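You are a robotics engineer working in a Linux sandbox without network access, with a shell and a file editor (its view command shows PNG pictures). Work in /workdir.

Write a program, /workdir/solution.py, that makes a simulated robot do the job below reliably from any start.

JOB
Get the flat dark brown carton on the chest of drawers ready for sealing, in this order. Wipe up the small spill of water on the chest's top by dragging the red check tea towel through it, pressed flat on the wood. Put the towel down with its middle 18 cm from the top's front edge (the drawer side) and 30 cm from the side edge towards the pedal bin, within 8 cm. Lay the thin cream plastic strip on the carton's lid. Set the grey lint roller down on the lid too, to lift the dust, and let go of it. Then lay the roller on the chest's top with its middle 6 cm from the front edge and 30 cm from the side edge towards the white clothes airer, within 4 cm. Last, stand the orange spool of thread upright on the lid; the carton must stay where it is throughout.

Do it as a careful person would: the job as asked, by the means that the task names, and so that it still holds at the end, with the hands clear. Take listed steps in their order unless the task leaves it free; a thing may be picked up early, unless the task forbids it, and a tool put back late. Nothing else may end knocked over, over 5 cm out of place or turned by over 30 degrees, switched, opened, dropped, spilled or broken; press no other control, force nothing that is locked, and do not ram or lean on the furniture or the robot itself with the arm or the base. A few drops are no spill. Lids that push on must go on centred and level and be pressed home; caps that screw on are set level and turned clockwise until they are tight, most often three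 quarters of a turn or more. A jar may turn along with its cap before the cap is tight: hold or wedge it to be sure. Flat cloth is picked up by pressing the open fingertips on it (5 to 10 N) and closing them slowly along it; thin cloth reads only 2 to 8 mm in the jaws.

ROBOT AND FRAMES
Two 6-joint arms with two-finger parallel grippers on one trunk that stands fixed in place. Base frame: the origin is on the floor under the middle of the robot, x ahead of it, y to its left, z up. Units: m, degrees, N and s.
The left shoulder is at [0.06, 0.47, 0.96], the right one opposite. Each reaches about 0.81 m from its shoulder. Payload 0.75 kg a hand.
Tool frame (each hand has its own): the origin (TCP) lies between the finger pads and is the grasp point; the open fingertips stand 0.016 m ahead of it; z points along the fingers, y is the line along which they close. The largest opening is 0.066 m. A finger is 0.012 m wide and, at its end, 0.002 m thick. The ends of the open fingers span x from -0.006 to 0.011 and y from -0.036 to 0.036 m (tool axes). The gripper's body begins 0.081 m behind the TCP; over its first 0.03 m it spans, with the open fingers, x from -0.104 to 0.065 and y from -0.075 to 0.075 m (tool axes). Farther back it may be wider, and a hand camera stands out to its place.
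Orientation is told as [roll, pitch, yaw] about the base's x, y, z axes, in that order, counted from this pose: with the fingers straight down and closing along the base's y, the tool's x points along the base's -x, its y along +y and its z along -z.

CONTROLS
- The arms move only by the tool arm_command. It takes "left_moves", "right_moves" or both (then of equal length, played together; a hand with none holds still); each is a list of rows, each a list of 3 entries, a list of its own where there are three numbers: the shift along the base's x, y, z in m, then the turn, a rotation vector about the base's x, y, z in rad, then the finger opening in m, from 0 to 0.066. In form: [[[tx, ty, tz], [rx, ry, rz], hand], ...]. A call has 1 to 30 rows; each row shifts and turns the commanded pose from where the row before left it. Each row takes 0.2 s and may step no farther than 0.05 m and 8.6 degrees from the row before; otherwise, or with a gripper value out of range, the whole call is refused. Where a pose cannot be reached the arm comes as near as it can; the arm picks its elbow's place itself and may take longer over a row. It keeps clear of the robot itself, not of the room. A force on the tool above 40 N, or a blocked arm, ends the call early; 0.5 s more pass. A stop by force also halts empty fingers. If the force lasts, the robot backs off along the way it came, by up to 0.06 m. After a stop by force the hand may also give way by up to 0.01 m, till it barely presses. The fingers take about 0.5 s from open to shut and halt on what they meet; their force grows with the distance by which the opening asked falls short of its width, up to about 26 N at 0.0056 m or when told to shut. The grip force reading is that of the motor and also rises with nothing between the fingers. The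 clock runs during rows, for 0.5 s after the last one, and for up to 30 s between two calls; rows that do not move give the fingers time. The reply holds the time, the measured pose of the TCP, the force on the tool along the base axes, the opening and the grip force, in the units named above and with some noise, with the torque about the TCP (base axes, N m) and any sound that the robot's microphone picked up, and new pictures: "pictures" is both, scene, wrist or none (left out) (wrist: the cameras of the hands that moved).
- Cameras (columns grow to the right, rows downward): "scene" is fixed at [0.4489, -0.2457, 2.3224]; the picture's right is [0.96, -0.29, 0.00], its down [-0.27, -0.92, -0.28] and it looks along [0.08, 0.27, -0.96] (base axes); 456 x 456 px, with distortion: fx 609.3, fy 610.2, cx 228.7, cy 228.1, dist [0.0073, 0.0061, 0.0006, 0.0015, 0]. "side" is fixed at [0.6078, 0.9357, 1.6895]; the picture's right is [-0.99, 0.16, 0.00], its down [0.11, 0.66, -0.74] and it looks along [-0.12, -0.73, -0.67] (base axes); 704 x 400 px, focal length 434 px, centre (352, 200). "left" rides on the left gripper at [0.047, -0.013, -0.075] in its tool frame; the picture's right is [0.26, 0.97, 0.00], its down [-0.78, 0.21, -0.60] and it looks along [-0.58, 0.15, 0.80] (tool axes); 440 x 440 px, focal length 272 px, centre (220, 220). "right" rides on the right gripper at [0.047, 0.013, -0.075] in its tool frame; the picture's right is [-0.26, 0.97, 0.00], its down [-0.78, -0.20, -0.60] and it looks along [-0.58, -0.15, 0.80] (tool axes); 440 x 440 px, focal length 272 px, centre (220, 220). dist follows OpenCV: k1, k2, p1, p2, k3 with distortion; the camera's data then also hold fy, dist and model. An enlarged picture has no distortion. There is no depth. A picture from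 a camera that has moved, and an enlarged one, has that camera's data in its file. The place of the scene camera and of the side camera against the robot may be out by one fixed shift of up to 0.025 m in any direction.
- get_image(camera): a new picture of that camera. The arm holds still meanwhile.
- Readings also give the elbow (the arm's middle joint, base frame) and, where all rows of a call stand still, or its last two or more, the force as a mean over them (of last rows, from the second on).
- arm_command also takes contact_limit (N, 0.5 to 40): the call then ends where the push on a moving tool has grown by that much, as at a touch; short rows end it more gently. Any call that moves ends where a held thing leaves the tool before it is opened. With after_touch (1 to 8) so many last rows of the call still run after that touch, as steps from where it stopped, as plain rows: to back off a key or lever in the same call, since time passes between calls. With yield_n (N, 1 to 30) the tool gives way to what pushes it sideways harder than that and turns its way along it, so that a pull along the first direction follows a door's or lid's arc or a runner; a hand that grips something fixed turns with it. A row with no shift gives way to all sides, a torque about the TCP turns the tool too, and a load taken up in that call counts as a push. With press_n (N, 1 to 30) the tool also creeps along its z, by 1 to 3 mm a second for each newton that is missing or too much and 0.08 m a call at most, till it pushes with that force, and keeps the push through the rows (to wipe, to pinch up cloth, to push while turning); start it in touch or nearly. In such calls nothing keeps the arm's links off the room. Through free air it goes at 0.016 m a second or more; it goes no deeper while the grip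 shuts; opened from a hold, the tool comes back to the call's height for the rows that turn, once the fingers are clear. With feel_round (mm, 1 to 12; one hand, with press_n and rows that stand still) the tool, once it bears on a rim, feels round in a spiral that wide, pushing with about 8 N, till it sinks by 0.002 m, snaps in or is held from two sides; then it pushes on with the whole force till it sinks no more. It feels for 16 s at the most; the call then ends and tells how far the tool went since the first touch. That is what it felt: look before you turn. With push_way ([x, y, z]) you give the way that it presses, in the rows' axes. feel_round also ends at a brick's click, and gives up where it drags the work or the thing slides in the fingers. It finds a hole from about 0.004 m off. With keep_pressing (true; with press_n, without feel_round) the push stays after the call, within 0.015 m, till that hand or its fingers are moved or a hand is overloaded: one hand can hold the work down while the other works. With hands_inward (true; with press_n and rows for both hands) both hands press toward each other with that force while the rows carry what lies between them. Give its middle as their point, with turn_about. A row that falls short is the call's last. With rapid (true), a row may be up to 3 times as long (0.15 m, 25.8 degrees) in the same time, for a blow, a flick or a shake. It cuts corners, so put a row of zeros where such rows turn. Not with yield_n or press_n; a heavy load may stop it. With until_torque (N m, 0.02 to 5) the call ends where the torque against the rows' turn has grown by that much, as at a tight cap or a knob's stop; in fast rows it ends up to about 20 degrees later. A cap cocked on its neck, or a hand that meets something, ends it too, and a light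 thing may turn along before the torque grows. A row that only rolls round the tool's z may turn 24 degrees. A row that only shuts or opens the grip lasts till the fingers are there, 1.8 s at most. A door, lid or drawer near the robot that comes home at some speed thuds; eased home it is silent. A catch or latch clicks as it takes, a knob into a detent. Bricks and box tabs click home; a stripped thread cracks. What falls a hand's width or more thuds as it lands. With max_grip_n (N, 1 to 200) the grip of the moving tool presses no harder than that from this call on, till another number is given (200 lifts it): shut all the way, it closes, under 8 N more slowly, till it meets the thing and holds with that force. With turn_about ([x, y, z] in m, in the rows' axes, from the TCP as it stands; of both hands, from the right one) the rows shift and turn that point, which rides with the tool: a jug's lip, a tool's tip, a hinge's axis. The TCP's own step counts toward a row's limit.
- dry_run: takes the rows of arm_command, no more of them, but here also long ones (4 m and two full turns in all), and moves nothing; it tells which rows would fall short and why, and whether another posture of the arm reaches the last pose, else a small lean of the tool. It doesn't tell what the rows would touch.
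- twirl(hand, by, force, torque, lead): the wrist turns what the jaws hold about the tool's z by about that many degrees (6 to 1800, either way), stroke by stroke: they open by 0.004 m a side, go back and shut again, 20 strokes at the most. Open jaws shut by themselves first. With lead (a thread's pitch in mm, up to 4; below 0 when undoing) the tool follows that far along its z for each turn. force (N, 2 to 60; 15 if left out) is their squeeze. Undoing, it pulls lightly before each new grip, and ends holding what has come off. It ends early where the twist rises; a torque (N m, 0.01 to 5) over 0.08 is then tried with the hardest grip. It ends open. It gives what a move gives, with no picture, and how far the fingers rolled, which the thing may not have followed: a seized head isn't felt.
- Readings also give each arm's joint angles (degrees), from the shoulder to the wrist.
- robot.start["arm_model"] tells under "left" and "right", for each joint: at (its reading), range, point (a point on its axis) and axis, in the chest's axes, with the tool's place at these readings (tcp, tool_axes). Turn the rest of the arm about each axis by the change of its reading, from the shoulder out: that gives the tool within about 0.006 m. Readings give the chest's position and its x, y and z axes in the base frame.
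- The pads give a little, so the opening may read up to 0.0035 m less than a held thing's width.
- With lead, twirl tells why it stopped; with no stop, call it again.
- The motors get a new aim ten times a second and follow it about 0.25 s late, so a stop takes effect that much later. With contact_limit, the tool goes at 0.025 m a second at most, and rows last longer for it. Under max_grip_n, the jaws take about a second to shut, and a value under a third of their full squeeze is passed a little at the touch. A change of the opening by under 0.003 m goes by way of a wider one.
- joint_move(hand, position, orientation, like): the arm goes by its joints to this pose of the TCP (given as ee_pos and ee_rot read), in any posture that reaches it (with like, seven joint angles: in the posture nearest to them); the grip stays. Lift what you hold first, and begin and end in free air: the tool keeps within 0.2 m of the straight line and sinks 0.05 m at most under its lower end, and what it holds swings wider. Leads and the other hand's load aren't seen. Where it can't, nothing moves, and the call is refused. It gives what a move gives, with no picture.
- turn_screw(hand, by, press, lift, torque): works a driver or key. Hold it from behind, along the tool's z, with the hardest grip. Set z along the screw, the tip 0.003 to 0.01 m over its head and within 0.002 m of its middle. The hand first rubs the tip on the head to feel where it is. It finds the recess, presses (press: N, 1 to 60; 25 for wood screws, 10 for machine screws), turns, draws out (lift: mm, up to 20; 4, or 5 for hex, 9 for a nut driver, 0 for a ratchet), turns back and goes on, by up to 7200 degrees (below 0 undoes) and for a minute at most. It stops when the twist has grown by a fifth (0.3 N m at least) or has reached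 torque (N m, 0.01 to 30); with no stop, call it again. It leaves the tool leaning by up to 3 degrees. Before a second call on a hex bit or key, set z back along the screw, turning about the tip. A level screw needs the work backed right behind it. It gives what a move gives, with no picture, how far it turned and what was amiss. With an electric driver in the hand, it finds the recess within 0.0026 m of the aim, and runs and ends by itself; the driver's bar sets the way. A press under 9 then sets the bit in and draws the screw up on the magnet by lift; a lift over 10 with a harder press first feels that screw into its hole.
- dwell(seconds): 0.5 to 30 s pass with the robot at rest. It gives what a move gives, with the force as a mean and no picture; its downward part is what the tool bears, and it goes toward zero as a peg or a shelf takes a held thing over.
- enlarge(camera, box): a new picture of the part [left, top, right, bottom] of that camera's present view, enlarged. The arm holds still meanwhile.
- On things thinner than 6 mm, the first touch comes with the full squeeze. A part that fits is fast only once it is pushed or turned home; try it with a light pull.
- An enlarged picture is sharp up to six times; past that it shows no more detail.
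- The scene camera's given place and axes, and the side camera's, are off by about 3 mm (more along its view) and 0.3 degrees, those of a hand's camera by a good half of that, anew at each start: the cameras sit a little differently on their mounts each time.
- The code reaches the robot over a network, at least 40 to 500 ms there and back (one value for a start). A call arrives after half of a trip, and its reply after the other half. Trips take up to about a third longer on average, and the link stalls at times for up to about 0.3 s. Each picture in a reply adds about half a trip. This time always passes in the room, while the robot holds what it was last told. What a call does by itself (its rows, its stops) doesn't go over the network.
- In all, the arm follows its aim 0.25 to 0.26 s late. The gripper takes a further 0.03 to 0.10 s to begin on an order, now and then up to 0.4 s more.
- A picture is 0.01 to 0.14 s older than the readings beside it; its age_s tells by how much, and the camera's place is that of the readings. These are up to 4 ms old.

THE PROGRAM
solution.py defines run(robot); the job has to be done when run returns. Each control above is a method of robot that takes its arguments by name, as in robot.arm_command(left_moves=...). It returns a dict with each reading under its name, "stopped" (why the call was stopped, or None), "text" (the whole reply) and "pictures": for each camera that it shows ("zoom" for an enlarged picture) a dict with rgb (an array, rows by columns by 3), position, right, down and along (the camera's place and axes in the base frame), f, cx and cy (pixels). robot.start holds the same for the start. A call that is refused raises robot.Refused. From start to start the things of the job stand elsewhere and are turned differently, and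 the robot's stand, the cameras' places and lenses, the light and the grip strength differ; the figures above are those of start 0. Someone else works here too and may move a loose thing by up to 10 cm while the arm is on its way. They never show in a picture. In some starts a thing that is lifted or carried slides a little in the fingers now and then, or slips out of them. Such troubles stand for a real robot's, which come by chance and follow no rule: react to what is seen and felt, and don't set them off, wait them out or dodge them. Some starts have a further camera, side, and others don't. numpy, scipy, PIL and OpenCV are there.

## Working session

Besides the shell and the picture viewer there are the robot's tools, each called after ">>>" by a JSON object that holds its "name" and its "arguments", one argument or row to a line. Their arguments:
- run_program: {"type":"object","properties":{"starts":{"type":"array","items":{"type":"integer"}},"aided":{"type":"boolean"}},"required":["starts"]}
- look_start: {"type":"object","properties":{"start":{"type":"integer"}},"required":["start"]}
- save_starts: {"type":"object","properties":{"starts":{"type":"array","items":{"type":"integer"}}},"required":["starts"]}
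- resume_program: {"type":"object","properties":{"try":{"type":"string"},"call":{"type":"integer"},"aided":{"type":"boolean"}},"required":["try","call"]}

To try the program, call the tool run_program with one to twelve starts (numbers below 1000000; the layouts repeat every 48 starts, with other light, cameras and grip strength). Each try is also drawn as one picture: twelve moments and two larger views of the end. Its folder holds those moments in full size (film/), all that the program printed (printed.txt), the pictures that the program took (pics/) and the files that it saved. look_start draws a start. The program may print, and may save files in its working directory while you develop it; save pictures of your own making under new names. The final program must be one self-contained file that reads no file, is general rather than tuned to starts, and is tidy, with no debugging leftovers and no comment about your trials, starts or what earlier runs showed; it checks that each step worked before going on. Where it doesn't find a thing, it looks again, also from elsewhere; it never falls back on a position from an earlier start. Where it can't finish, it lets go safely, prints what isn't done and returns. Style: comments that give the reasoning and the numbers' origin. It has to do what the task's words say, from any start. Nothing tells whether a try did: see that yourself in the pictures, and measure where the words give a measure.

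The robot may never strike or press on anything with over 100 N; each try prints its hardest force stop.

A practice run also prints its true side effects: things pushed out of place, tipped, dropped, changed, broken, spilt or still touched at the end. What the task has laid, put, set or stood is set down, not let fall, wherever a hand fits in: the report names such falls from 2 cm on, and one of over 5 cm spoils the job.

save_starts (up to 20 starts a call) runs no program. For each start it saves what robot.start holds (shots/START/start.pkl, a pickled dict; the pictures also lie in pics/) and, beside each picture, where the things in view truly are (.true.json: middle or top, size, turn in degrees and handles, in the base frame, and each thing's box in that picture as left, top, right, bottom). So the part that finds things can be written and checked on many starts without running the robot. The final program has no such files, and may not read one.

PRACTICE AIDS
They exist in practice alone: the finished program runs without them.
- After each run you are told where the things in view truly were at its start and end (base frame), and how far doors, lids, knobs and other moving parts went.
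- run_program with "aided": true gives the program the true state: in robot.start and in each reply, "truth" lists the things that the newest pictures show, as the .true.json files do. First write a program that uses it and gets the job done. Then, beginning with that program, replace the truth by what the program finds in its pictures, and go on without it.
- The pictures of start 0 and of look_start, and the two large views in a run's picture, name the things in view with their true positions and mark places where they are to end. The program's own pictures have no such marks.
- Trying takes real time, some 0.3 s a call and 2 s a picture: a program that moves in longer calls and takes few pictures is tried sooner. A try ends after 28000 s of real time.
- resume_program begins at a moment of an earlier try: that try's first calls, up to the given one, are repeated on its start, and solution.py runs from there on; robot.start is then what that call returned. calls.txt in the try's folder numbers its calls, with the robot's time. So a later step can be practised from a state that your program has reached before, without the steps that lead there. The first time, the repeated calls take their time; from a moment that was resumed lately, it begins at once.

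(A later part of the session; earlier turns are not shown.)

```bash
cd /workdir; sed -n 1,420p solution.py
```

```text
"""Gets the carton on the chest of drawers ready for sealing.

All places are in the base frame as the scene camera sees it. That camera may be shifted, and the
hands are not quite where their motors say, so each hand first finds its true pose in this frame
by looking at the towel's check pattern. The hand camera has a last look before every grasp, and
the scene camera checks every step. Units: m, degrees, N.
"""
from contextlib import suppress
from copy import copy
from dataclasses import dataclass
from itertools import product
from typing import Callable

import cv2
import numpy as np
from scipy import ndimage
from scipy.spatial.distance import cdist
from scipy.spatial.transform import Rotation

# ------------------------------------------------------------------ the things and the job
# Sizes are those of the things themselves, measured on rectified pictures.
TOP = 0.95                                 # height of the chest's top
CHEST = np.array([0.446, 0.80])            # its depth and width; the wall is right behind it
CARTON = np.array([0.36, 0.19, 0.075])
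LID = TOP + CARTON[2]

# From the job: (from the front edge, to the left of the top's middle). The pedal bin stands on the
# left and the airer on the right, so 0.30 m from their side edges is 0.10 m off the middle.
TOWEL_GOAL, TOWEL_WITHIN = np.array([0.18, CHEST[1] / 2 - 0.30]), 0.08
ROLLER_GOAL, ROLLER_WITHIN = np.array([0.06, 0.30 - CHEST[1] / 2]), 0.04

UP = np.array([0.0, 0.0, 1.0])


class GiveUp(Exception):
    """The job cannot be finished; the text says why."""


class Hitch(GiveUp):
    """This attempt cannot go on, but another one may succeed after a new look at the room."""


def turn_z(yaw):
    """Rotation matrix (or a stack of them) about the vertical."""
    return Rotation.from_rotvec(np.radians(yaw)[..., None] * UP).as_matrix()


def unit(v):
    return v / np.linalg.norm(v, axis=-1, keepdims=True)


def grid(*axes):
    """All combinations of the axes' values, one per row."""
    return np.stack(np.meshgrid(*axes, indexing="ij"), -1).reshape(-1, len(axes))


def steps(half, step):
    """Values from -half to half, with 0 among them."""
    count = round(half / step)
    return np.arange(-count, count + 1) * step


def ramp(x, low, high):
    """0 at low, 1 at high, straight between them."""
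    return np.clip((x - low) / (high - low), 0, 1)


@dataclass
class Pose:
    """A place and a set of axes (columns). Both may be stacks."""
    p: np.ndarray
    R: np.ndarray

    def __matmul__(self, other):
        return Pose(self.p + (self.R @ other.p[..., None])[..., 0], self.R @ other.R)

    def __getitem__(self, index):
        return Pose(self.p[index], self.R[index])

    def inverse(self):
        back = np.swapaxes(self.R, -1, -2)
        return Pose(-(back @ self.p[..., None])[..., 0], back)

    def world(self, points):
        return points @ np.swapaxes(self.R, -1, -2) + (self.p[..., None, :] if np.ndim(points) > 1 else self.p)

    def local(self, points):
        return (points - self.p) @ self.R

    def shifted(self, by):
        return Pose(self.p + by, self.R)

    def twisted(self, twist):
        """Turned about its own origin by twist[:3] (rad) and shifted by twist[3:]."""
        return Pose(self.p + twist[3:], Rotation.from_rotvec(twist[:3]).as_matrix() @ self.R)

    @property
    def yaw(self):
        return np.degrees(np.arctan2(self.R[..., 1, 0], self.R[..., 0, 0]))


def flat(x, y, z, yaw):
    """The pose (or poses) of something that lies level."""
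    return Pose(np.stack(np.broadcast_arrays(x, y, z), -1).astype(float), turn_z(np.asarray(yaw, float)))


# ------------------------------------------------------------------ pictures
LIGHT, RED, WARM = 0, 1, 2


class View:
    """One picture with its camera.

    Colours are logarithms, so that a camera's gain and cast are mere offsets: LIGHT is green,
    RED is red + blue - 2 green, WARM is red - blue. RED hardly changes with shadow or glare: it
    is 0.09 higher on the wood and over 0.25 higher on the towel's lines than on anything pale.
    """

    def __init__(self, picture, move=None):
        self.camera = Pose(np.array(picture["position"], float),
                           np.array([picture[k] for k in ("right", "down", "along")], float).T)
        if move is not None:
            self.camera = move @ self.camera
        self.focal = picture["f"]
        self.lens = np.array([[self.focal, 0, picture["cx"] - 0.5],
                              [0, picture.get("fy") or self.focal, picture["cy"] - 0.5], [0, 0, 1]])
        rgb = picture["rgb"].astype(np.float32)
        if picture.get("dist") is not None:
            rgb = cv2.undistort(rgb, self.lens, np.array(picture["dist"], float))
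        # The blur and the 6 grey levels keep the grain of dark pixels from ruling the logarithm.
        r, g, b = cv2.split(np.log(blur(rgb, 0.7) + 6))
        self.colour = np.dstack([g, r + b - 2 * g, r - b])
        self.shape = g.shape

    def pixels(self, points):
        matrix = self.lens @ self.camera.R.T
        matrix = np.c_[matrix, -matrix @ self.camera.p].astype(np.float32)
        seen = cv2.transform(np.asarray(points, np.float32).reshape(-1, 1, 3), matrix)
        return (seen[..., :2] / np.maximum(seen[..., 2:], 0.01)).reshape(np.shape(points)[:-1] + (2,))

    def pixel(self, point):
        """The size of a pixel at that point."""
        return np.linalg.norm(point - self.camera.p) / self.focal

    def sample(self, image, points):
        """The values that an image of this view has at points in space; 0 outside the picture."""
        return read(image, self.pixels(points))


def read(image, pixels):
    """Bilinear samples of an image at an array of (column, row)."""
    at = pixels.reshape(-1, 2).astype(np.float32)
    # cv2.remap takes less than 32767 places a side, so they are folded into rows.
    folded = np.resize(at, (len(at) // 1024 + 1, 1024, 2))
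    values = cv2.remap(np.asarray(image, np.float32), folded, None, cv2.INTER_LINEAR)
    return values.reshape((-1,) + image.shape[2:])[:len(at)].reshape(pixels.shape[:-1] + image.shape[2:])


def blur(image, sigma):
    return cv2.GaussianBlur(np.asarray(image, np.float32), (0, 0), sigma)


def disc(radius):
    return cv2.getStructuringElement(cv2.MORPH_ELLIPSE, (2 * int(round(radius)) + 1,) * 2)


def grow(mask, radius):
    return cv2.dilate(mask.astype(np.uint8), disc(radius)) > 0


def biggest(mask):
    labels, count = ndimage.label(mask)
    return labels == 1 + np.argmax(np.bincount(labels.ravel(), minlength=2)[1:])


class Sheet:
    """A grid of square cells over a level rectangle, given in the axes of a pose."""

    def __init__(self, frame, low, high, cell):
        self.frame, self.low, self.cell = frame, np.array(low, float), cell
        along, across = (np.arange(a, b + cell / 2, cell) for a, b in zip(low, high))
        self.flat = grid(along, across).reshape(len(along), len(across), 2)

    def points(self, height):
        return self.frame.world(np.dstack([self.flat, np.full(self.flat.shape[:2], height - self.frame.p[2])]))

    def sample(self, image, points):
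        return read(image, (self.frame.local(points)[..., 1::-1] - self.low[::-1]) / self.cell)


def rectangle_rim(size, count):
    """Points round a level rectangle about the origin, and their outward normals."""
    points, normals = [], []
    for normal in ([1, 0], [-1, 0], [0, 1], [0, -1]):
        along = np.linspace(-0.48, 0.48, count)[:, None] * np.abs(normal[::-1])
        points.append((np.array(normal) / 2 + along) * size[:2])
        normals.append(np.tile(normal, (count, 1)))
    return (np.pad(np.vstack(a).astype(float), ((0, 0), (0, 1))) for a in (points, normals))


def find_chest(picture):
    """The chest's frame (origin at the middle of the top's front edge, x to the back, y to the left)
    and the move that puts the scene camera at its true height above the top. None if not seen."""
    view = View(picture)
    light, wood = view.colour[..., LIGHT], np.clip(view.colour[..., RED] - np.median(view.colour[..., RED]), -0.1, 0.15) / 0.25
    rim, normal = rectangle_rim(CHEST, 100)

    def top(guess):
        return flat(guess[..., 0], guess[..., 1], TOP + guess[..., 2], guess[..., 3])

    def contrast(guess, width, every=1):
        inside, outside = (view.sample(wood, top(guess).world((rim + side * width * normal)[::every])) for side in (-1, 1))
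        return inside - outside

    # The robot faces the chest from within reach. The carton's side can pass for an edge of the top,
    # so the first guess must also hold no floor: nothing light that is neither wood nor near the towel's lines.
    no_floor = (blur(wood, 2) > 0.15) | grow(redness(view) > 0.5, 14) | (light < np.percentile(light, 90) - 0.8)
    guesses = grid(0.6 + steps(0.24, 0.02), steps(0.7, 0.02), [0], steps(6, 6))
    within = top(guesses).world(grid(steps(0.2, 0.04), steps(0.38, 0.02), [0]))
    best = guesses[np.argmax(contrast(guesses, 0.02, 3).mean(-1) + 2 * view.sample(no_floor, within).mean(-1))]
    for width in (0.012, 0.006, 0.003, 0.002):
        # The search narrows with the probe. As the carton can hide much of an edge, the fine fits
        # use only the stretches that have wood well inside them.
        bare = 1 if width > 0.01 else ramp(contrast(best, 0.018), 0.15, 0.3)
        guesses = best + grid(*[steps(width * 1.5, width / 2)] * 2, steps(width * 3, width), steps(200 * width, 100 * width))
        best = guesses[np.argmax(np.mean(contrast(guesses, width) * bare, -1))]
    if contrast(best, 0.004).mean() < 0.1:
        return None
    middle = flat(best[0], best[1], TOP, best[3])
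    return middle.shifted(-middle.R[:, 0] * CHEST[0] / 2), flat(0, 0, -best[2], 0)


# ------------------------------------------------------------------ finding the things
def box(length, width, height):
    return grid(*[(-size / 2, size / 2) for size in (length, width, height)])


def turned(*rings):
    """Corners of a round piece along x, from rings of (x, radius)."""
    angle = np.radians(np.arange(0, 360, 15))
    return np.array([[x, radius * np.cos(a), radius * np.sin(a)] for x, radius in rings for a in angle])


def rod(start, end, radius):
    return turned((start, radius), (end, radius))


@dataclass
class Part:
    """A convex piece of a thing."""
    corners: np.ndarray
    tint: tuple      # the mix of LIGHT, RED and WARM in which it stands out from wood, lid and floor
    low: tuple       # the range of its colour in light and shade, against the towel's white
    high: tuple


@dataclass(eq=False)
class Kind:
    """A thing's shape, with x along its length, and the ways in which it can rest."""
    name: str
    parts: list
    rests: list      # (height of its middle, its tilt about y, the yaws that look different)
    width: float = 0.0       # between the jaws
    feet: tuple = (0,)       # x of the places that need support
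    holds: tuple = (0,)      # x of the places to hold it by, the best first
    lean: float = 0          # how far the hand may lean about its length, where that is level
    roomy: float = 0.06      # a safe distance from its feet to an edge
    sharp: tuple = ()        # the edge_score that it reaches, and its likes do not, for the scene camera and for a hand's
    details: tuple = ()      # convex pieces that show in a close view, where they differ from the parts

    def resting(self, rest, x, y, floor, yaw):
        height, tilt, _ = self.rests[rest]
        return flat(x, y, floor + height, yaw) @ Pose(np.zeros(3), Rotation.from_euler("y", tilt, True).as_matrix())


STRIP = Kind("strip", [Part(box(0.17, 0.014, 0.012), (1, -4, 0), (-0.5, -0.08, -0.2), (1, 0.04, 0.15))],
             rests=[(0.006, 0, np.arange(0, 180, 4.0))], width=0.014, feet=(-0.07, 0.07),
             holds=(0, 0.02, -0.02, 0.04, -0.04, 0.06, -0.06), lean=12, roomy=0.03, sharp=(0.8, 0.87))
# The roller's weight is in its head, so its handle hovers level. It is held there too: by the
# handle, the narrow pads cannot keep it from swinging head down.
HANDLE = turned((-0.113, 0.005), (-0.108, 0.0105), (-0.099, 0.0138), (-0.066, 0.0152), (0.005, 0.0102))
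ROLLER = Kind("roller", [Part(rod(0.005, 0.105, 0.0258), (1, -4, -1), (-0.9, -0.06, -0.25), (0.5, 0.04, 0.06)),
                         Part(HANDLE, (0, -4, -3), (-1.4, -0.04, -0.3), (-0.1, 0.06, 0.02))],
              rests=[(0.0255, 0, np.arange(0, 360, 6.0))], width=0.051, feet=(0.005, 0.08),
              holds=(0.035, 0.02, 0.05, 0.06), lean=24, sharp=(0.68, 0.6))
SPOOL = Kind("spool", [Part(rod(-0.0215, 0.0215, 0.014), (0.6, -4, 0.8), (-2.5, -3, 0.15), (1, 0, 5))],
             rests=[(0.0215, -90, np.zeros(1)), (0.014, 0, np.arange(0, 180, 15.0))], width=0.022, holds=(0.004,),
             lean=24, sharp=(0.72, 0.75), details=(rod(0.019, 0.0215, 0.0142), rod(-0.019, 0.019, 0.0127), rod(-0.0215, -0.019, 0.0142)))
BOX = Kind("carton", [Part(box(*CARTON[:2], 0) + UP * CARTON[2] / 2, None, (-1.5, -0.06, -0.08), (-0.4, 0.035, 0.2))],
           rests=[(CARTON[2] / 2, 0, np.arange(0, 180, 3.0))])


def outline(corners, eye, count=40):
    """Evenly spaced points on the outline that a convex piece shows to an eye, and their outward normals."""
    middle = corners.mean(0)
    ray = unit(middle - eye)
    across = np.linalg.svd(ray[None])[2][1:]
    seen = (corners - eye) @ across.T / np.maximum((corners - eye) @ ray, 0.002)[:, None]
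    order = cv2.convexHull(seen.astype(np.float32), returnPoints=False)[:, 0]
    start, end = corners[order], corners[np.roll(order, -1)]
    length = np.linalg.norm(seen[np.roll(order, -1)] - seen[order], axis=1) + 1e-9
    at = np.interp((np.arange(count) + 0.5) / count * length.sum(), np.r_[0, np.cumsum(length)], np.arange(len(order) + 1))
    edge = at.astype(int)
    points = start[edge] + (at - edge)[:, None] * (end - start)[edge]
    normals = unit(np.cross((end - start)[edge], points - eye))
    return points, normals * np.sign(np.sum(normals * (points - middle), 1, keepdims=True))


def rim_score(view, kind, pose, shifts, width, hidden=None):
    """How well the thing's outline fits at pose + each shift: 1 where all of it is an edge of the right sense.

    Only differences of colour count, so this serves in any camera and light. Rim points that
    `hidden` (an image) covers are left out, but more than half must be seen for a full score.
    """
    total = seen = 0
    free = np.float32(np.ones(view.shape) if hidden is None else ~hidden)
    for part in kind.parts:
        points, normals = outline(pose.world(part.corners), view.camera.p, 80 if kind is BOX else 40)
        inside, outside = (view.pixels(shifts[:, None] + points + side * width * normals) for side in (-1, 1))
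        step = read(view.colour, inside) - read(view.colour, outside)
        # The lid is lighter than the wood in one place and darker in another: any change counts for it.
        step = np.linalg.norm(step * (1, 5, 2), axis=-1) if part.tint is None else step @ part.tint
        valid = (read(free, inside) > 0.99) & (read(free, outside) > 0.99)
        total = total + np.sum(np.tanh(step / 0.6) * valid, 1)
        seen = seen + valid.mean(1) / len(kind.parts)
    return total / (len(kind.parts) * len(points) * np.maximum(seen, 0.6))


def edge_score(view, kind, pose, shifts, width, hidden=None, share=0.5):
    """Like rim_score, but for close views, where light and background can give an edge either sense.

    What counts is that the colour changes more across the outline than right beside it. That
    `share` of the outline must be seen for a full score.
    """
    total = seen = count = 0
    free = np.float32(np.ones(view.shape) if hidden is None else ~hidden)
    nearer = np.zeros(view.shape, bool)
    pieces = [pose.world(corners) for corners in kind.details or [part.corners for part in kind.parts]]
    for corners in sorted(pieces, key=lambda piece: np.linalg.norm(piece.mean(0) - view.camera.p)):
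        points, normals = outline(corners, view.camera.p, 60)
        shows = view.sample(nearer, points) < 0.5
        nearer = nearer | covers(view, corners)
        pixels = np.array([view.pixels(shifts[:, None] + points + side * width * normals) for side in (-3, -1, 1, 3)])
        inner, across, outer = np.linalg.norm(np.diff(read(view.colour, pixels) * (1, 3, 2), axis=0), axis=-1)
        valid = shows & np.all(read(free, pixels[1:3]) > 0.99, 0)
        total = total + np.sum(np.tanh(np.maximum(across - np.minimum(inner, outer), 0) / 0.12) * valid, 1)
        seen, count = seen + valid.sum(1), count + shows.sum()
    return total / np.maximum(seen, count * share)


def likeness(view, part, white):
    """An image that is near 1 where the part's colour shows."""
    within = np.minimum(view.colour - white - part.low, part.high - (view.colour - white))
    return np.prod(ramp(within / (0.2, 0.02, 0.05), -1, 1), -1).astype(np.float32)


def colour_score(view, kind, pose, shifts, images):
    """The share of the thing's inside that has its colour."""
    score = 0
    for part, image in zip(kind.parts, images):
        corners = pose.world(part.corners)
        rim, middle = outline(corners, view.camera.p, 12)[0], corners.mean(0)
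        inner = np.vstack([middle + share * (rim - middle) for share in (0.25, 0.65)])
        score = score + view.sample(image, shifts[:, None] + inner).mean(1) / len(images)
    return score


def refine(view, kind, pose, reach, turn, hidden=None, score=rim_score, by_hand=False):
    """The best fit within about `reach` and `turn` degrees of pose, and its score.

    A hand's camera is near enough for an error of its own height to show, so there the height may
    vary too. It also sees things end on, so a shift must pay for itself, or the fit would drift.
    """
    first, pixel, spread = pose.p, view.pixel(pose.p), [min(5 * reach, 0.07)] * 2 + [max(reach, 0.016)]
    length = np.linalg.norm(kind.parts[0].corners[:, :2], axis=1).max()
    step = 0.003
    while True:
        shifts = grid(steps(reach, step), steps(reach, step), steps(by_hand * max(step, reach / 3), step))
        fine = np.degrees(step / length)
        poses = [pose.twisted(np.r_[np.radians(a) * UP, 0, 0, 0]) for a in steps(turn * (pose.R[2, 0] < 0.7), fine)]
        scores = np.array([score(view, kind, each, shifts, max(step, 1.5 * pixel), hidden) for each in poses])
        drift = np.sum(((pose.p + shifts - first) / spread) ** 2, 1)
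        which, where = np.unravel_index(np.argmax(scores - by_hand * drift), scores.shape)
        pose = poses[which].shifted(shifts[where])
        if step < 0.001:
            return pose, scores[which, where]
        reach, turn, step = step, fine, step / 2


def search(view, kind, white, places, hidden=None):
    """The best fit of a thing whose foot is at one of `places`: (pose, score from 0 to 1)."""
    images = [likeness(view, part, white) for part in kind.parts]
    if hidden is not None:
        images = [image * ~hidden for image in images]
    best = []
    for rest, (height, _, yaws) in enumerate(kind.rests if len(places) else ()):
        # The middle of the thing lies on or right beside its first part, which rules out most places at once.
        middles = places + UP * (height + kind.parts[0].corners[:, 2].mean())
        spots = places[view.sample(cv2.dilate(images[0], disc(3)), middles) > 0.5]
        for yaw in yaws if len(spots) else ():
            pose = kind.resting(rest, *spots.mean(0), yaw)
            shifts = spots - spots.mean(0)
            colour = colour_score(view, kind, pose, shifts, images)
            keep = np.argsort(-colour)[:300]
            score = colour[keep] * rim_score(view, kind, pose, shifts[keep], 0.008 if kind is BOX else 0.004, hidden)
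            best.append((score.max(), pose.shifted(shifts[keep[np.argmax(score)]])))
    fits = [(None, 0.0)]
    for _, pose in sorted(best, key=lambda b: -b[0])[:4]:
        pose, score = refine(view, kind, pose, 0.009, 3, hidden)
        fits.append((pose, score * colour_score(view, kind, pose, np.zeros((1, 3)), images)[0]))
    return max(fits, key=lambda fit: fit[1])


def covers(view, corners):
    """The pixels that a convex piece takes up; none if it reaches behind the camera."""
    if view.camera.local(corners)[:, 2].min() < 0.005:
        return np.zeros(view.shape, bool)
    hull = cv2.convexHull(np.round(view.pixels(corners)).astype(np.int32))
    return cv2.fillConvexPoly(np.zeros(view.shape, np.uint8), hull, 1) > 0
```

```bash
cd /workdir; sed -n 420,860p solution.py
```

```text
def redness(view):
    """An image that is near 1 on the towel's red lines: red pixels with a much lighter one close by."""
    light = view.colour[..., LIGHT]
    cloth = cv2.dilate(light, disc(6)) > np.percentile(light, 90) - 0.9
    return ramp(view.colour[..., RED] - np.median(view.colour[..., RED]), 0.13, 0.4) * cloth


def find_towel(view, sheet):
    """The cells of the sheet that the towel covers, and the colour of its white. None if not seen."""
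    cells = sheet.points(TOP + 0.002)
    colour, red = view.sample(view.colour, cells), view.sample(redness(view), cells)
    # The lines cover some 5 % of the top. Blur weakens them, so they are measured against the strongest.
    lines = red > max(0.4 * np.percentile(red, 99), 0.15)
    # The lines are up to 0.08 m apart and end at the hem, so closing the gaps gives the cloth.
    pad = round(0.06 / sheet.cell)
    wide = np.pad(cv2.morphologyEx(lines.astype(np.uint8), cv2.MORPH_OPEN, np.ones((2, 2))), pad) > 0
    closed = ndimage.distance_transform_edt(ndimage.distance_transform_edt(~wide) < pad) > pad - 1
    core = biggest(closed[pad:-pad, pad:-pad])
    plain = core & ~grow(lines, 0.006 / sheet.cell)
    if plain.sum() * sheet.cell ** 2 < 0.01:
        return None
    white = np.median(colour[plain], 0)
    # The hems reach up to 0.04 m beyond the outermost lines. They are light and not the colour of glaring
    # wood, apart from the lines that cross them, which the closing fills in.
    pale = (colour[..., LIGHT] > white[LIGHT] - 0.55) & (colour[..., RED] < white[RED] + 0.04)
    cloth = np.uint8(core | grow(core, 0.045 / sheet.cell) & pale)
    cloth = cv2.morphologyEx(cv2.morphologyEx(cloth, cv2.MORPH_CLOSE, disc(5)), cv2.MORPH_OPEN, disc(5))
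    return ndimage.binary_fill_holes(biggest(cloth > 0)), white


def dullness(view, sheet, bare):
    """For each cell, how much less red it is than nearly all the bare wood 0.045 m round it.

    Water greys the wood, by 0.04 under glare and 0.25 elsewhere. Glare, shadows and edges also
    change the colour, but not against all sides of a patch so small. Pale things do, but unlike
    water they are much lighter than the wood as well.
    """
    colour = view.sample(view.colour, sheet.points(TOP))
    weight = blur(bare, 0.005 / sheet.cell)
    red, light = (blur(image * bare, 0.005 / sheet.cell) / np.maximum(weight, 1e-3)
                  for image in (colour[..., RED] + colour[..., WARM], colour[..., LIGHT]))
    angles = np.radians(np.arange(0, 360, 22.5))
    ring = 0.045 / sheet.cell * np.c_[np.cos(angles), np.sin(angles)]
    reds, lights = (np.sort([ndimage.shift(np.where(weight > 0.6, image, np.inf), by, order=0, cval=np.inf) for by in ring], 0)
                    for image in (red, light))
    watery = (weight > 0.9) & np.isfinite(reds[8]) & (light < lights[8] + 0.25)
    return blur(np.maximum(np.where(watery, reds[1] - red, 0), 0), 0.008 / sheet.cell)

# ------------------------------------------------------------------ the arms
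# From the robot's description and its arm model.
SHOULDER = {"left": np.array([0.06, 0.47, 0.96]), "right": np.array([0.06, -0.47, 0.96])}
UPPER_ARM, FOREARM, HAND = 0.306, 0.30, 0.20
DOWN = np.diag([-1.0, 1.0, -1.0])          # fingers straight down, closing along y
OPEN, TIP = 0.066, 0.016
SHIFT = np.array([0.015, 0.015, 0.004])    # the spread of the scene camera's place, once the top has told its height
# At this height the fingertips pass 0.035 m over the roller lying on the lid, the highest thing there is.
TRAVEL = LID + 0.051 + TIP + 0.035


def tool_axes(yaw, tilt, lean=0):
    """Fingers tilted forward along the heading `yaw`, then leaning sideways about that heading."""
    angles = np.stack(np.broadcast_arrays(yaw, lean, -np.asarray(tilt)), -1)
    return Rotation.from_euler("ZXY", angles, degrees=True).as_matrix() @ DOWN


def heading(vector):
    return np.degrees(np.arctan2(vector[..., 1], vector[..., 0]))


def angle_about(axis, a, b):
    return np.degrees(np.arctan2(np.sum(np.cross(a, b) * axis, -1), np.sum(a * b, -1)))


class Posture:
    """How an arm stands, elbow up, to have its tool at a pose (or at a stack of them)."""

    def __init__(self, side, pose):
        self.shoulder, self.fingers, self.jaws = SHOULDER[side], pose.R[..., 2], pose.R[..., 1]
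        self.wrist = pose.p - HAND * self.fingers
        to_wrist = self.wrist - self.shoulder
        self.reach = np.linalg.norm(to_wrist, axis=-1)
        out = unit(to_wrist * (1, 1, 0))
        cosine = (UPPER_ARM ** 2 + self.reach ** 2 - FOREARM ** 2) / (2 * UPPER_ARM * self.reach)
        rise = (np.arcsin(to_wrist[..., 2] / self.reach) + np.arccos(np.clip(cosine, -1, 1)))[..., None]
        self.elbow = self.shoulder + UPPER_ARM * (np.cos(rise) * out + np.sin(rise) * UP)
        self.forearm = unit(self.wrist - self.elbow)
        self.hinge = np.cross(UP, out)
        self.wrist_hinge = unit(np.cross(self.forearm, self.fingers))

    def cost(self):
        """0 for an easy posture, over 100 for one that the arm cannot take.

        The wrist gets 0.606 m from the shoulder at most, bends 126 degrees and rolls 175. Towards
        full stretch the joints' friction reads as 20 to 30 N, close to the force that stops a call.
        """
        bend = angle_about(self.wrist_hinge, self.forearm, self.fingers)
        twist = np.abs(angle_about(self.forearm, self.hinge, self.wrist_hinge))
        roll = np.abs(angle_about(self.fingers, self.wrist_hinge, self.jaws))
        beyond = (self.reach > 0.596) | (self.reach < 0.2) | (bend > 121) | (bend < 15) | (twist > 110) | (roll > 163)
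        return (8 * ramp(self.reach, 0.5, 0.596) ** 3 + (twist / 60) ** 2 + (roll / 130) ** 2
                + 2 * ramp(bend, 108, 121) + 2 * ramp(bend, 40, 18) + 1000 * beyond)

    def errors(self, tcp):
        """The twist of the tool for a unit of each error: the six joints' zeros, then a shift of the frame.

        The units are the spreads of these errors: the light wrist joints are off by degrees.
        """
        axes = np.array([UP, self.hinge, self.hinge, self.forearm, self.wrist_hinge, self.fingers])
        points = np.array([self.shoulder, self.shoulder, self.elbow, self.wrist, self.wrist, self.wrist])
        joints = np.hstack([axes, np.cross(axes, tcp - points)]).T * np.radians([1, 0.6, 0.6, 3, 2, 2.5])
        return np.hstack([joints, np.vstack([np.zeros((3, 3)), np.diag(SHIFT)])])


def glide(side, start, end, count):
    """`count` poses on the way from start to end, and the cost of the worst posture among them.

    The wrist goes in an arc round the shoulder, so the arm is nowhere more stretched or folded than
    at the ends. The hand swings about the vertical, so that what it holds stays level, and takes
    the way round that its wrist allows.
    """
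    share = np.arange(1, count + 1)[:, None] / count
    first, last = (complex(*(pose.p - HAND * pose.R[:, 2] - SHOULDER[side])[:2]) for pose in (start, end))
    arc = first * (last / first) ** share
    turn = Rotation.from_matrix(end.R @ start.R.T).as_quat(canonical=True)
    yaw = 2 * np.degrees(np.arctan2(turn[2], turn[3]))
    rest = Rotation.from_matrix(turn_z(-yaw) @ end.R @ start.R.T).as_rotvec()
    ways = []
    for swing in [yaw] + [yaw - 360 * np.sign(yaw)] * int(abs(yaw) > 30):
        axes = turn_z(share[:, 0] * swing) @ Rotation.from_rotvec(share * rest).as_matrix() @ start.R
        across = SHOULDER[side][:2] + np.c_[arc.real, arc.imag] + HAND * axes[:, :2, 2]
        poses = Pose(np.c_[across, start.p[2] + share * (end.p - start.p)[2]], axes)
        posture = Posture(side, poses)
        wraps = np.abs(np.diff(angle_about(posture.fingers, posture.wrist_hinge, posture.jaws))) > 180
        cost = posture.cost()
        ways.append((poses, cost.max() + cost.mean() / 10 + 5000 * wraps.any() + abs(swing) / 360))
    return min(ways, key=lambda way: way[1])


def away(hand):
    """The way along which a hand comes and goes: along its fingers, but no flatter than 45 degrees."""
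    back, jaws = -hand.R[..., 2], hand.R[..., 1]
    steepest = unit(UP - jaws * jaws[..., 2:])
    rise = np.sum(back * steepest, -1, keepdims=True)
    return unit(back + np.maximum(np.sqrt(np.maximum(1 - rise ** 2, 0)) - rise, 0) * steepest)


def raised(hand, height):
    """The hand drawn away until it is at least that high."""
    way = away(hand)
    return hand.shifted(np.maximum(height - hand.p[..., 2], 0)[..., None] * way / way[..., 2:])


def parking(side):
    """A pose over the robot's own platform, out of the scene camera's way."""
    way = np.sign(SHOULDER[side][1])
    return Pose(np.array([0.1, 0.19 * way, 1.15]), tool_axes(-80 * way, 0))


class Arm:
    """One arm, moved by its true pose.

    Every move is reckoned from where the hand is, not from where it was told to be. The soft joints'
    sag is thus carried along, and their friction can only make a move fall short, which `settle` mends.
    """

    def __init__(self, robot, side):
        self.robot, self.side = robot, side
        self.errors = np.zeros(9)
        self.white = None        # the towel's white in this hand's camera, known once the arm is calibrated
        self.opening, self.parked = OPEN, False
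        self.note(robot.start)

    def note(self, reply):
        self.reply = reply
        axes = Rotation.from_euler("xyz", reply[self.side + "_ee_rot"], degrees=True).as_matrix() @ DOWN
        self.reading = Pose(np.array(reply[self.side + "_ee_pos"], float), axes)
        self.gap = reply[self.side + "_finger_gap"]

    def error(self, pose):
        return Posture(self.side, pose).errors(pose.p) @ self.errors

    @property
    def pose(self):
        return self.reading.twisted(self.error(self.reading))

    def look(self):
        """A new picture from the hand's camera, seen from the hand's true pose."""
        return View(self.robot.get_image(camera=self.side)["pictures"][self.side], self.pose @ self.reading.inverse())

    def follow(self, goal=None, speed=0.15, opening=None, pause=0, **options):
        """Goes to the goal, if any, at `speed` m/s or less and waits `pause` rows. Returns why it stopped early, if it did."""
        last, rows = self.reading, []
        if goal is not None:
            way = glide(self.side, last, goal.twisted(-self.error(goal.twisted(-self.error(goal)))), 240)[0]
            shift = np.linalg.norm(np.diff(way.p, axis=0), axis=1).max()
            turn = np.degrees(Rotation.from_matrix(way.R[1] @ way.R[0].T).magnitude())
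            # A row takes 0.2 s and may turn 8.6 degrees.
            count = int(240 * max(shift / (0.2 * speed), turn / 7.5)) + 1
            for k in np.arange(1, count + 1) * 240 // count - 1:
                rows.append([(way.p[k] - last.p).tolist(), Rotation.from_matrix(way.R[k] @ last.R.T).as_rotvec().tolist()])
                last = way[k]
        rows += [[[0, 0, 0], [0, 0, 0]]] * pause
        openings = np.linspace(self.opening, self.opening if opening is None else opening, len(rows) + 1)[1:]
        rows = [row + [float(gap)] for row, gap in zip(rows, openings)]
        self.opening, self.parked = openings[-1], False
        while rows:
            part, rows = rows[:30], rows[30:]
            self.note(self.robot.arm_command(**{self.side + "_moves": part}, **options))
            if self.reply["stopped"]:
                return self.reply["stopped"]
        return None

    def settle(self, goal, within, tries=4, **options):
        """Goes to the goal and corrects until the hand is within that distance of it. Tells whether it is."""
        for _ in range(tries):
            self.follow(goal, **options)
            if np.linalg.norm(self.pose.p - goal.p) < within:
                return True
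        return False

    def sink(self, goal, within):
        """Settles among things. A short, slow move ends within 0.01 m unless something is in the way, so it does not push on."""
        for _ in range(3):
            stopped = self.follow(goal, speed=0.06)
            short = np.linalg.norm(self.pose.p - goal.p)
            if stopped or short > 0.014:
                raise Hitch(f"something is in the {self.side} hand's way")
            if short < within:
                break

    def reach(self, goal, **options):
        """A move through free air. Friction alone can stop a call, so the arm has three tries to get near the goal."""
        if not self.settle(goal, 0.025, 3, **options):
            raise Hitch(f"the {self.side} arm is held up")

    def travel(self, goal, **options):
        """Takes the hand up, across above everything on the chest and down to the goal."""
        if self.pose.p[2] < TRAVEL - 0.02:
            self.reach(raised(self.pose, TRAVEL + 0.01))
        self.reach(raised(goal, TRAVEL), speed=0.22, **options)
        if goal.p[2] < TRAVEL:
            self.reach(goal, speed=0.12)

    def park(self):
        if not self.parked:
            self.travel(parking(self.side), opening=OPEN)
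            self.parked = True


# The outside of the hand in tool axes. A finger (y from its inner face) tapers from 0.027 m thick
# to its tip; behind the fingers come the rail, the camera on +x, a bracket on -x and the wrist.
FINGER = np.array([[side * np.interp(z, (-0.054, -0.02, TIP), (0.028, 0.013, 0.006)), np.interp(z, (-0.034, TIP), (0.027, 0.002)), z]
                   for z in np.arange(TIP, -0.06, -0.01) for side in (-1, 1)])
BODY = np.vstack([grid((-0.03, 0.03), steps(0.076, 0.038), (-0.072,)), grid((0.065,), (-0.035, 0, 0.035), (-0.078, -0.11)),
                  grid((-0.104,), (-0.03, 0.03), (-0.10,)), grid((-0.15,), (-0.03, 0.03), (-0.12,)),
                  grid((-0.045, 0.045), (-0.045, 0.045), (-0.14, -0.2))])


def fingers(gap):
    """Points in five layers through the space that the fingers sweep from an opening (or an array of them)."""
    one = FINGER + np.asarray(gap)[..., None, None] / 2 * np.array([0, 1, 0])
    return np.concatenate([one * (1, share, 1) for share in steps(1, 0.5)], -2)


# ------------------------------------------------------------------ where a hand truly is
def finger_mask(view, arm):
    """The pixels of a hand camera's picture that the hand's own fingers take up."""
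    finger = FINGER + (0, arm.gap / 2, 0)
    finger = np.vstack([finger, finger * (1, 0, 1) + (0, arm.gap / 2, 0), grid((-0.03,), (arm.gap / 2, 0.07), (-0.08,))])
    return grow(covers(view, arm.pose.world(finger)) | covers(view, arm.pose.world(finger * (1, -1, 1))), 9)


def correlation(a, b, weight):
    """Weighted correlation along the last axis."""
    weight = weight / (weight.sum(-1, keepdims=True) + 1e-9)
    a, b = (x - np.sum(x * weight, -1, keepdims=True) for x in (a, b))
    return np.sum(a * b * weight, -1) / np.sqrt(np.sum(a * a * weight, -1) * np.sum(b * b * weight, -1) + 1e-9)


class Pattern:
    """The towel's red lines and its hem as the scene camera maps them: a target for the hand cameras."""

    def __init__(self, view, sheet, towel):
        self.sheet, self.cells = sheet, sheet.points(TOP + 0.002)
        self.lines = view.sample(redness(view), self.cells) * towel
        self.towel, self.near = towel, grow(towel, 0.03 / sheet.cell)

    def sharpness(self, camera, focal):
        """A weight for each cell: the lines are 0.005 m wide, so they fade where a pixel covers more."""
        ray = self.cells - camera.p
        footprint = np.sum(ray * ray, -1) / np.abs(ray[..., 2]) / focal
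        return self.near / (1 + (footprint / 0.004) ** 2)

    def rough(self, view, hand, free, red):
        """Twists of the hand that bring the picture near the map, the likeliest first."""
        cells, weight = self.cells[::5, ::5], self.sharpness(view.camera, view.focal)[::5, ::5]
        use = weight > 0
        wanted = [blur(image, 4)[::5, ::5][use] for image in (self.lines, self.towel)]
        light = view.colour[..., LIGHT] - np.percentile(view.colour[..., LIGHT], 95)
        images = np.dstack([blur(red, 6), blur(np.maximum(ramp(light, -1.1, -0.5), red), 3), free])
        twists = grid(*[np.radians(steps(7.5, 2.5))] * 3, steps(0.018, 0.018), steps(0.018, 0.018), [0])
        scores = []
        for some in np.array_split(twists, 20):
            back = Rotation.from_rotvec(some[:, :3]).as_matrix()
            seen = view.sample(images, (cells[use] - hand.p - some[:, None, 3:]) @ back + hand.p)
            scores.extend(sum(correlation(seen[..., k], wanted[k], seen[..., 2] * weight[use]) for k in (0, 1)))
        return twists[np.argsort(scores)[:-4:-1]]

    def align(self, view, hand, free, red, twist):
        """Gauss-Newton from a rough twist: (twist, information matrix, match of picture and map)."""
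        prior = np.diag(1 / np.array([0.1] * 3 + [0.03] * 2 + [0.015]) ** 2)
        for sigma in (0.012, 0.012, 0.008, 0.008, 0.005, 0.005, 0.003, 0.003, 0.003):
            true = hand.twisted(twist)
            camera = true @ hand.inverse() @ view.camera
            seen, valid = cv2.split(view.sample(np.dstack([red, free]), hand.world(true.local(self.cells))))
            sigma /= self.sheet.cell
            weight = self.sharpness(camera, view.focal) * valid * blur(valid, sigma) ** 4
            use = weight > 0.02
            if use.sum() < 500:
                return twist, None, 0.0
            seen, wanted = blur(seen * valid, sigma), blur(self.lines * valid, sigma)
            seen *= np.sum(weight * wanted) / (np.sum(weight * seen) + 1e-9)
            # A twist moves each ray; where the ray meets the top, it slides over the map's slope.
            slope = np.dstack(np.gradient((seen + wanted) / 2, self.sheet.cell))[use] @ self.sheet.frame.R[:, :2].T
            ray = self.cells[use] - camera.p
            slope[:, 2] = -np.sum(slope * ray, 1) / ray[:, 2]
            J = np.hstack([np.cross(self.cells[use] - true.p, slope), slope])
            # Neighbouring cells err together (blur, waves in the cloth), so some 200 count as one.
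            weighted = J.T * weight[use] / (200 * np.average((seen - wanted)[use] ** 2, weights=weight[use]))
            twist = twist + np.linalg.solve(weighted @ J + prior, weighted @ (seen - wanted)[use] - prior @ twist)
        # A fit that is out by a square of the check also correlates, but only by putting most of the towel behind a finger.
        return twist, weighted @ J, correlation(seen[use], wanted[use], weight[use]) * ramp(valid[self.towel].mean(), 0.15, 0.4)

    def sight(self, arm, view, hidden):
        """What a picture from the hand says of its pose: (twist from the reading, information, match from 0 to 1)."""
        hand, free, red = arm.pose, np.float32(~hidden), redness(view)
        starts = [np.zeros(6), *self.rough(view, hand, free, red)]
        twist, weight, match = max((self.align(view, hand, free, red, start) for start in starts), key=lambda fit: fit[2])
        true = hand.twisted(twist)
        return np.r_[Rotation.from_matrix(true.R @ arm.reading.R.T).as_rotvec(), true.p - arm.reading.p], weight, match

    def white(self, view):
        """The colour of the cloth between the lines, as a hand's camera has it."""
        colours = view.sample(view.colour, self.cells[self.towel & ~grow(self.lines > 0.3, 4)])
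        return np.median(colours[colours[:, LIGHT] > colours[:, LIGHT].max() - 0.5], 0)

    def unmoved(self, view):
        """Whether a new scene picture shows the lines where they were mapped, as far as no arm hides them."""
        lines = view.sample(redness(view), self.cells) * self.near
        return np.sum(lines * grow(self.lines > 0.3, 2)) > 0.7 * np.sum(lines)


# ------------------------------------------------------------------ planning
HOVER = 0.09             # the last look is taken from here: the open fingers are then still above the lid
CARRY = 0.04             # a carried thing clears the lid, and the strip on it, by more than the arm's sag
IMPOSSIBLE = 300         # costs from here on mean that something cannot be done


def box_distance(points, boxes):
    """From each set of points (the last axis but one) to the nearest of some boxes, each a pose and a size."""
    columns = np.ascontiguousarray(points.reshape(-1, 3).T, np.float32)
    least = np.inf
    for pose, size in boxes:
        out = np.abs(np.float32(pose.R.T) @ columns - np.float32(pose.p @ pose.R)[:, None]) - np.float32(size)[:, None] / 2
        least = np.minimum(least, np.sum(np.maximum(out, 0) ** 2, 0))
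    return np.sqrt(least.reshape(points.shape[:-1]).min(-1))


def cramp(distance, roomy=0.02):
    """The cost of coming this near to something. The hands are placed to about 0.003 m."""
    return 8 * ramp(distance, roomy, 0.003) ** 2 + 12 * ramp(distance, 0.008, 0.003) + 1000 * (distance < 0.003)


def boxes_of(kind, pose):
    """A box round each part of a thing."""
    ends = [(part.corners.min(0), part.corners.max(0)) for part in kind.parts]
    return [(pose.shifted(pose.R @ (low + high) / 2), high - low) for low, high in ends]


def skin(kind):
    """Points along the long edges of a thing's boxes."""
    ends = [(part.corners.min(0), part.corners.max(0)) for part in kind.parts]
    return np.vstack([grid(np.linspace(low[0], high[0], 7), (low[1], high[1]), (low[2], high[2])) for low, high in ends])


@dataclass
class Spots:
    """Poses that a thing could be put in, and the cost of each."""
    poses: Pose
    cost: np.ndarray
    on_lid: bool

    def plus(self, cost):
        possible = self.cost + cost < IMPOSSIBLE
        return Spots(self.poses[possible], (self.cost + cost)[possible], self.on_lid)

    def off(self, point):
        return np.linalg.norm((self.poses.p - point)[:, :2], axis=1)

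    def on_either_end(self):
        flipped = self.poses.R * (-1, 1, -1)
        return Spots(Pose(np.tile(self.poses.p, (2, 1)), np.vstack([self.poses.R, flipped])), np.tile(self.cost, 2), self.on_lid)


class Room:
    """What is known of the chest and the things on it."""

    def __init__(self, chest):
        self.chest = chest
        self.sheet = Sheet(chest, (0, -CHEST[1] / 2), (CHEST[0], CHEST[1] / 2), 0.002)
        self.top = chest.shifted(chest.R[:, 0] * CHEST[0] / 2)
        self.carton = self.towel = None
        self.things = {}
        self.sides = []          # of the arms that are calibrated

    def supposing(self, kind, pose):
        """The room as it would be with a thing at another pose, or gone."""
        room = copy(self)
        room.things = {each: at for each, at in {**self.things, kind: pose}.items() if at is not None}
        return room

    def at(self, place, height=TOP):
        """A point given by its distance from the front edge and to the left of the middle."""
        return self.chest.world(np.r_[place, height - TOP])

    def on_lid(self, pose):
        return pose.p[..., 2] > LID

    def inside(self, points, lid):
        """How far inside the lid's edges, or the top's, the points are."""
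        frame, size = (self.carton, CARTON[:2]) if lid else (self.top, CHEST)
        return (size / 2 - np.abs(frame.local(points)[..., :2])).min(-1)

    def margin(self, kind, poses, lid):
        return self.inside(poses.world(np.outer(kind.feet, (1, 0, 0))), lid).min(-1)

    def obstacles(self, but, lid):
        """Boxes for all that stands up from the top (or from the lid), apart from one thing."""
        wall = self.top.shifted(self.top.R[:, 0] * (CHEST[0] / 2 + 0.5)), (1, 3, 3)
```

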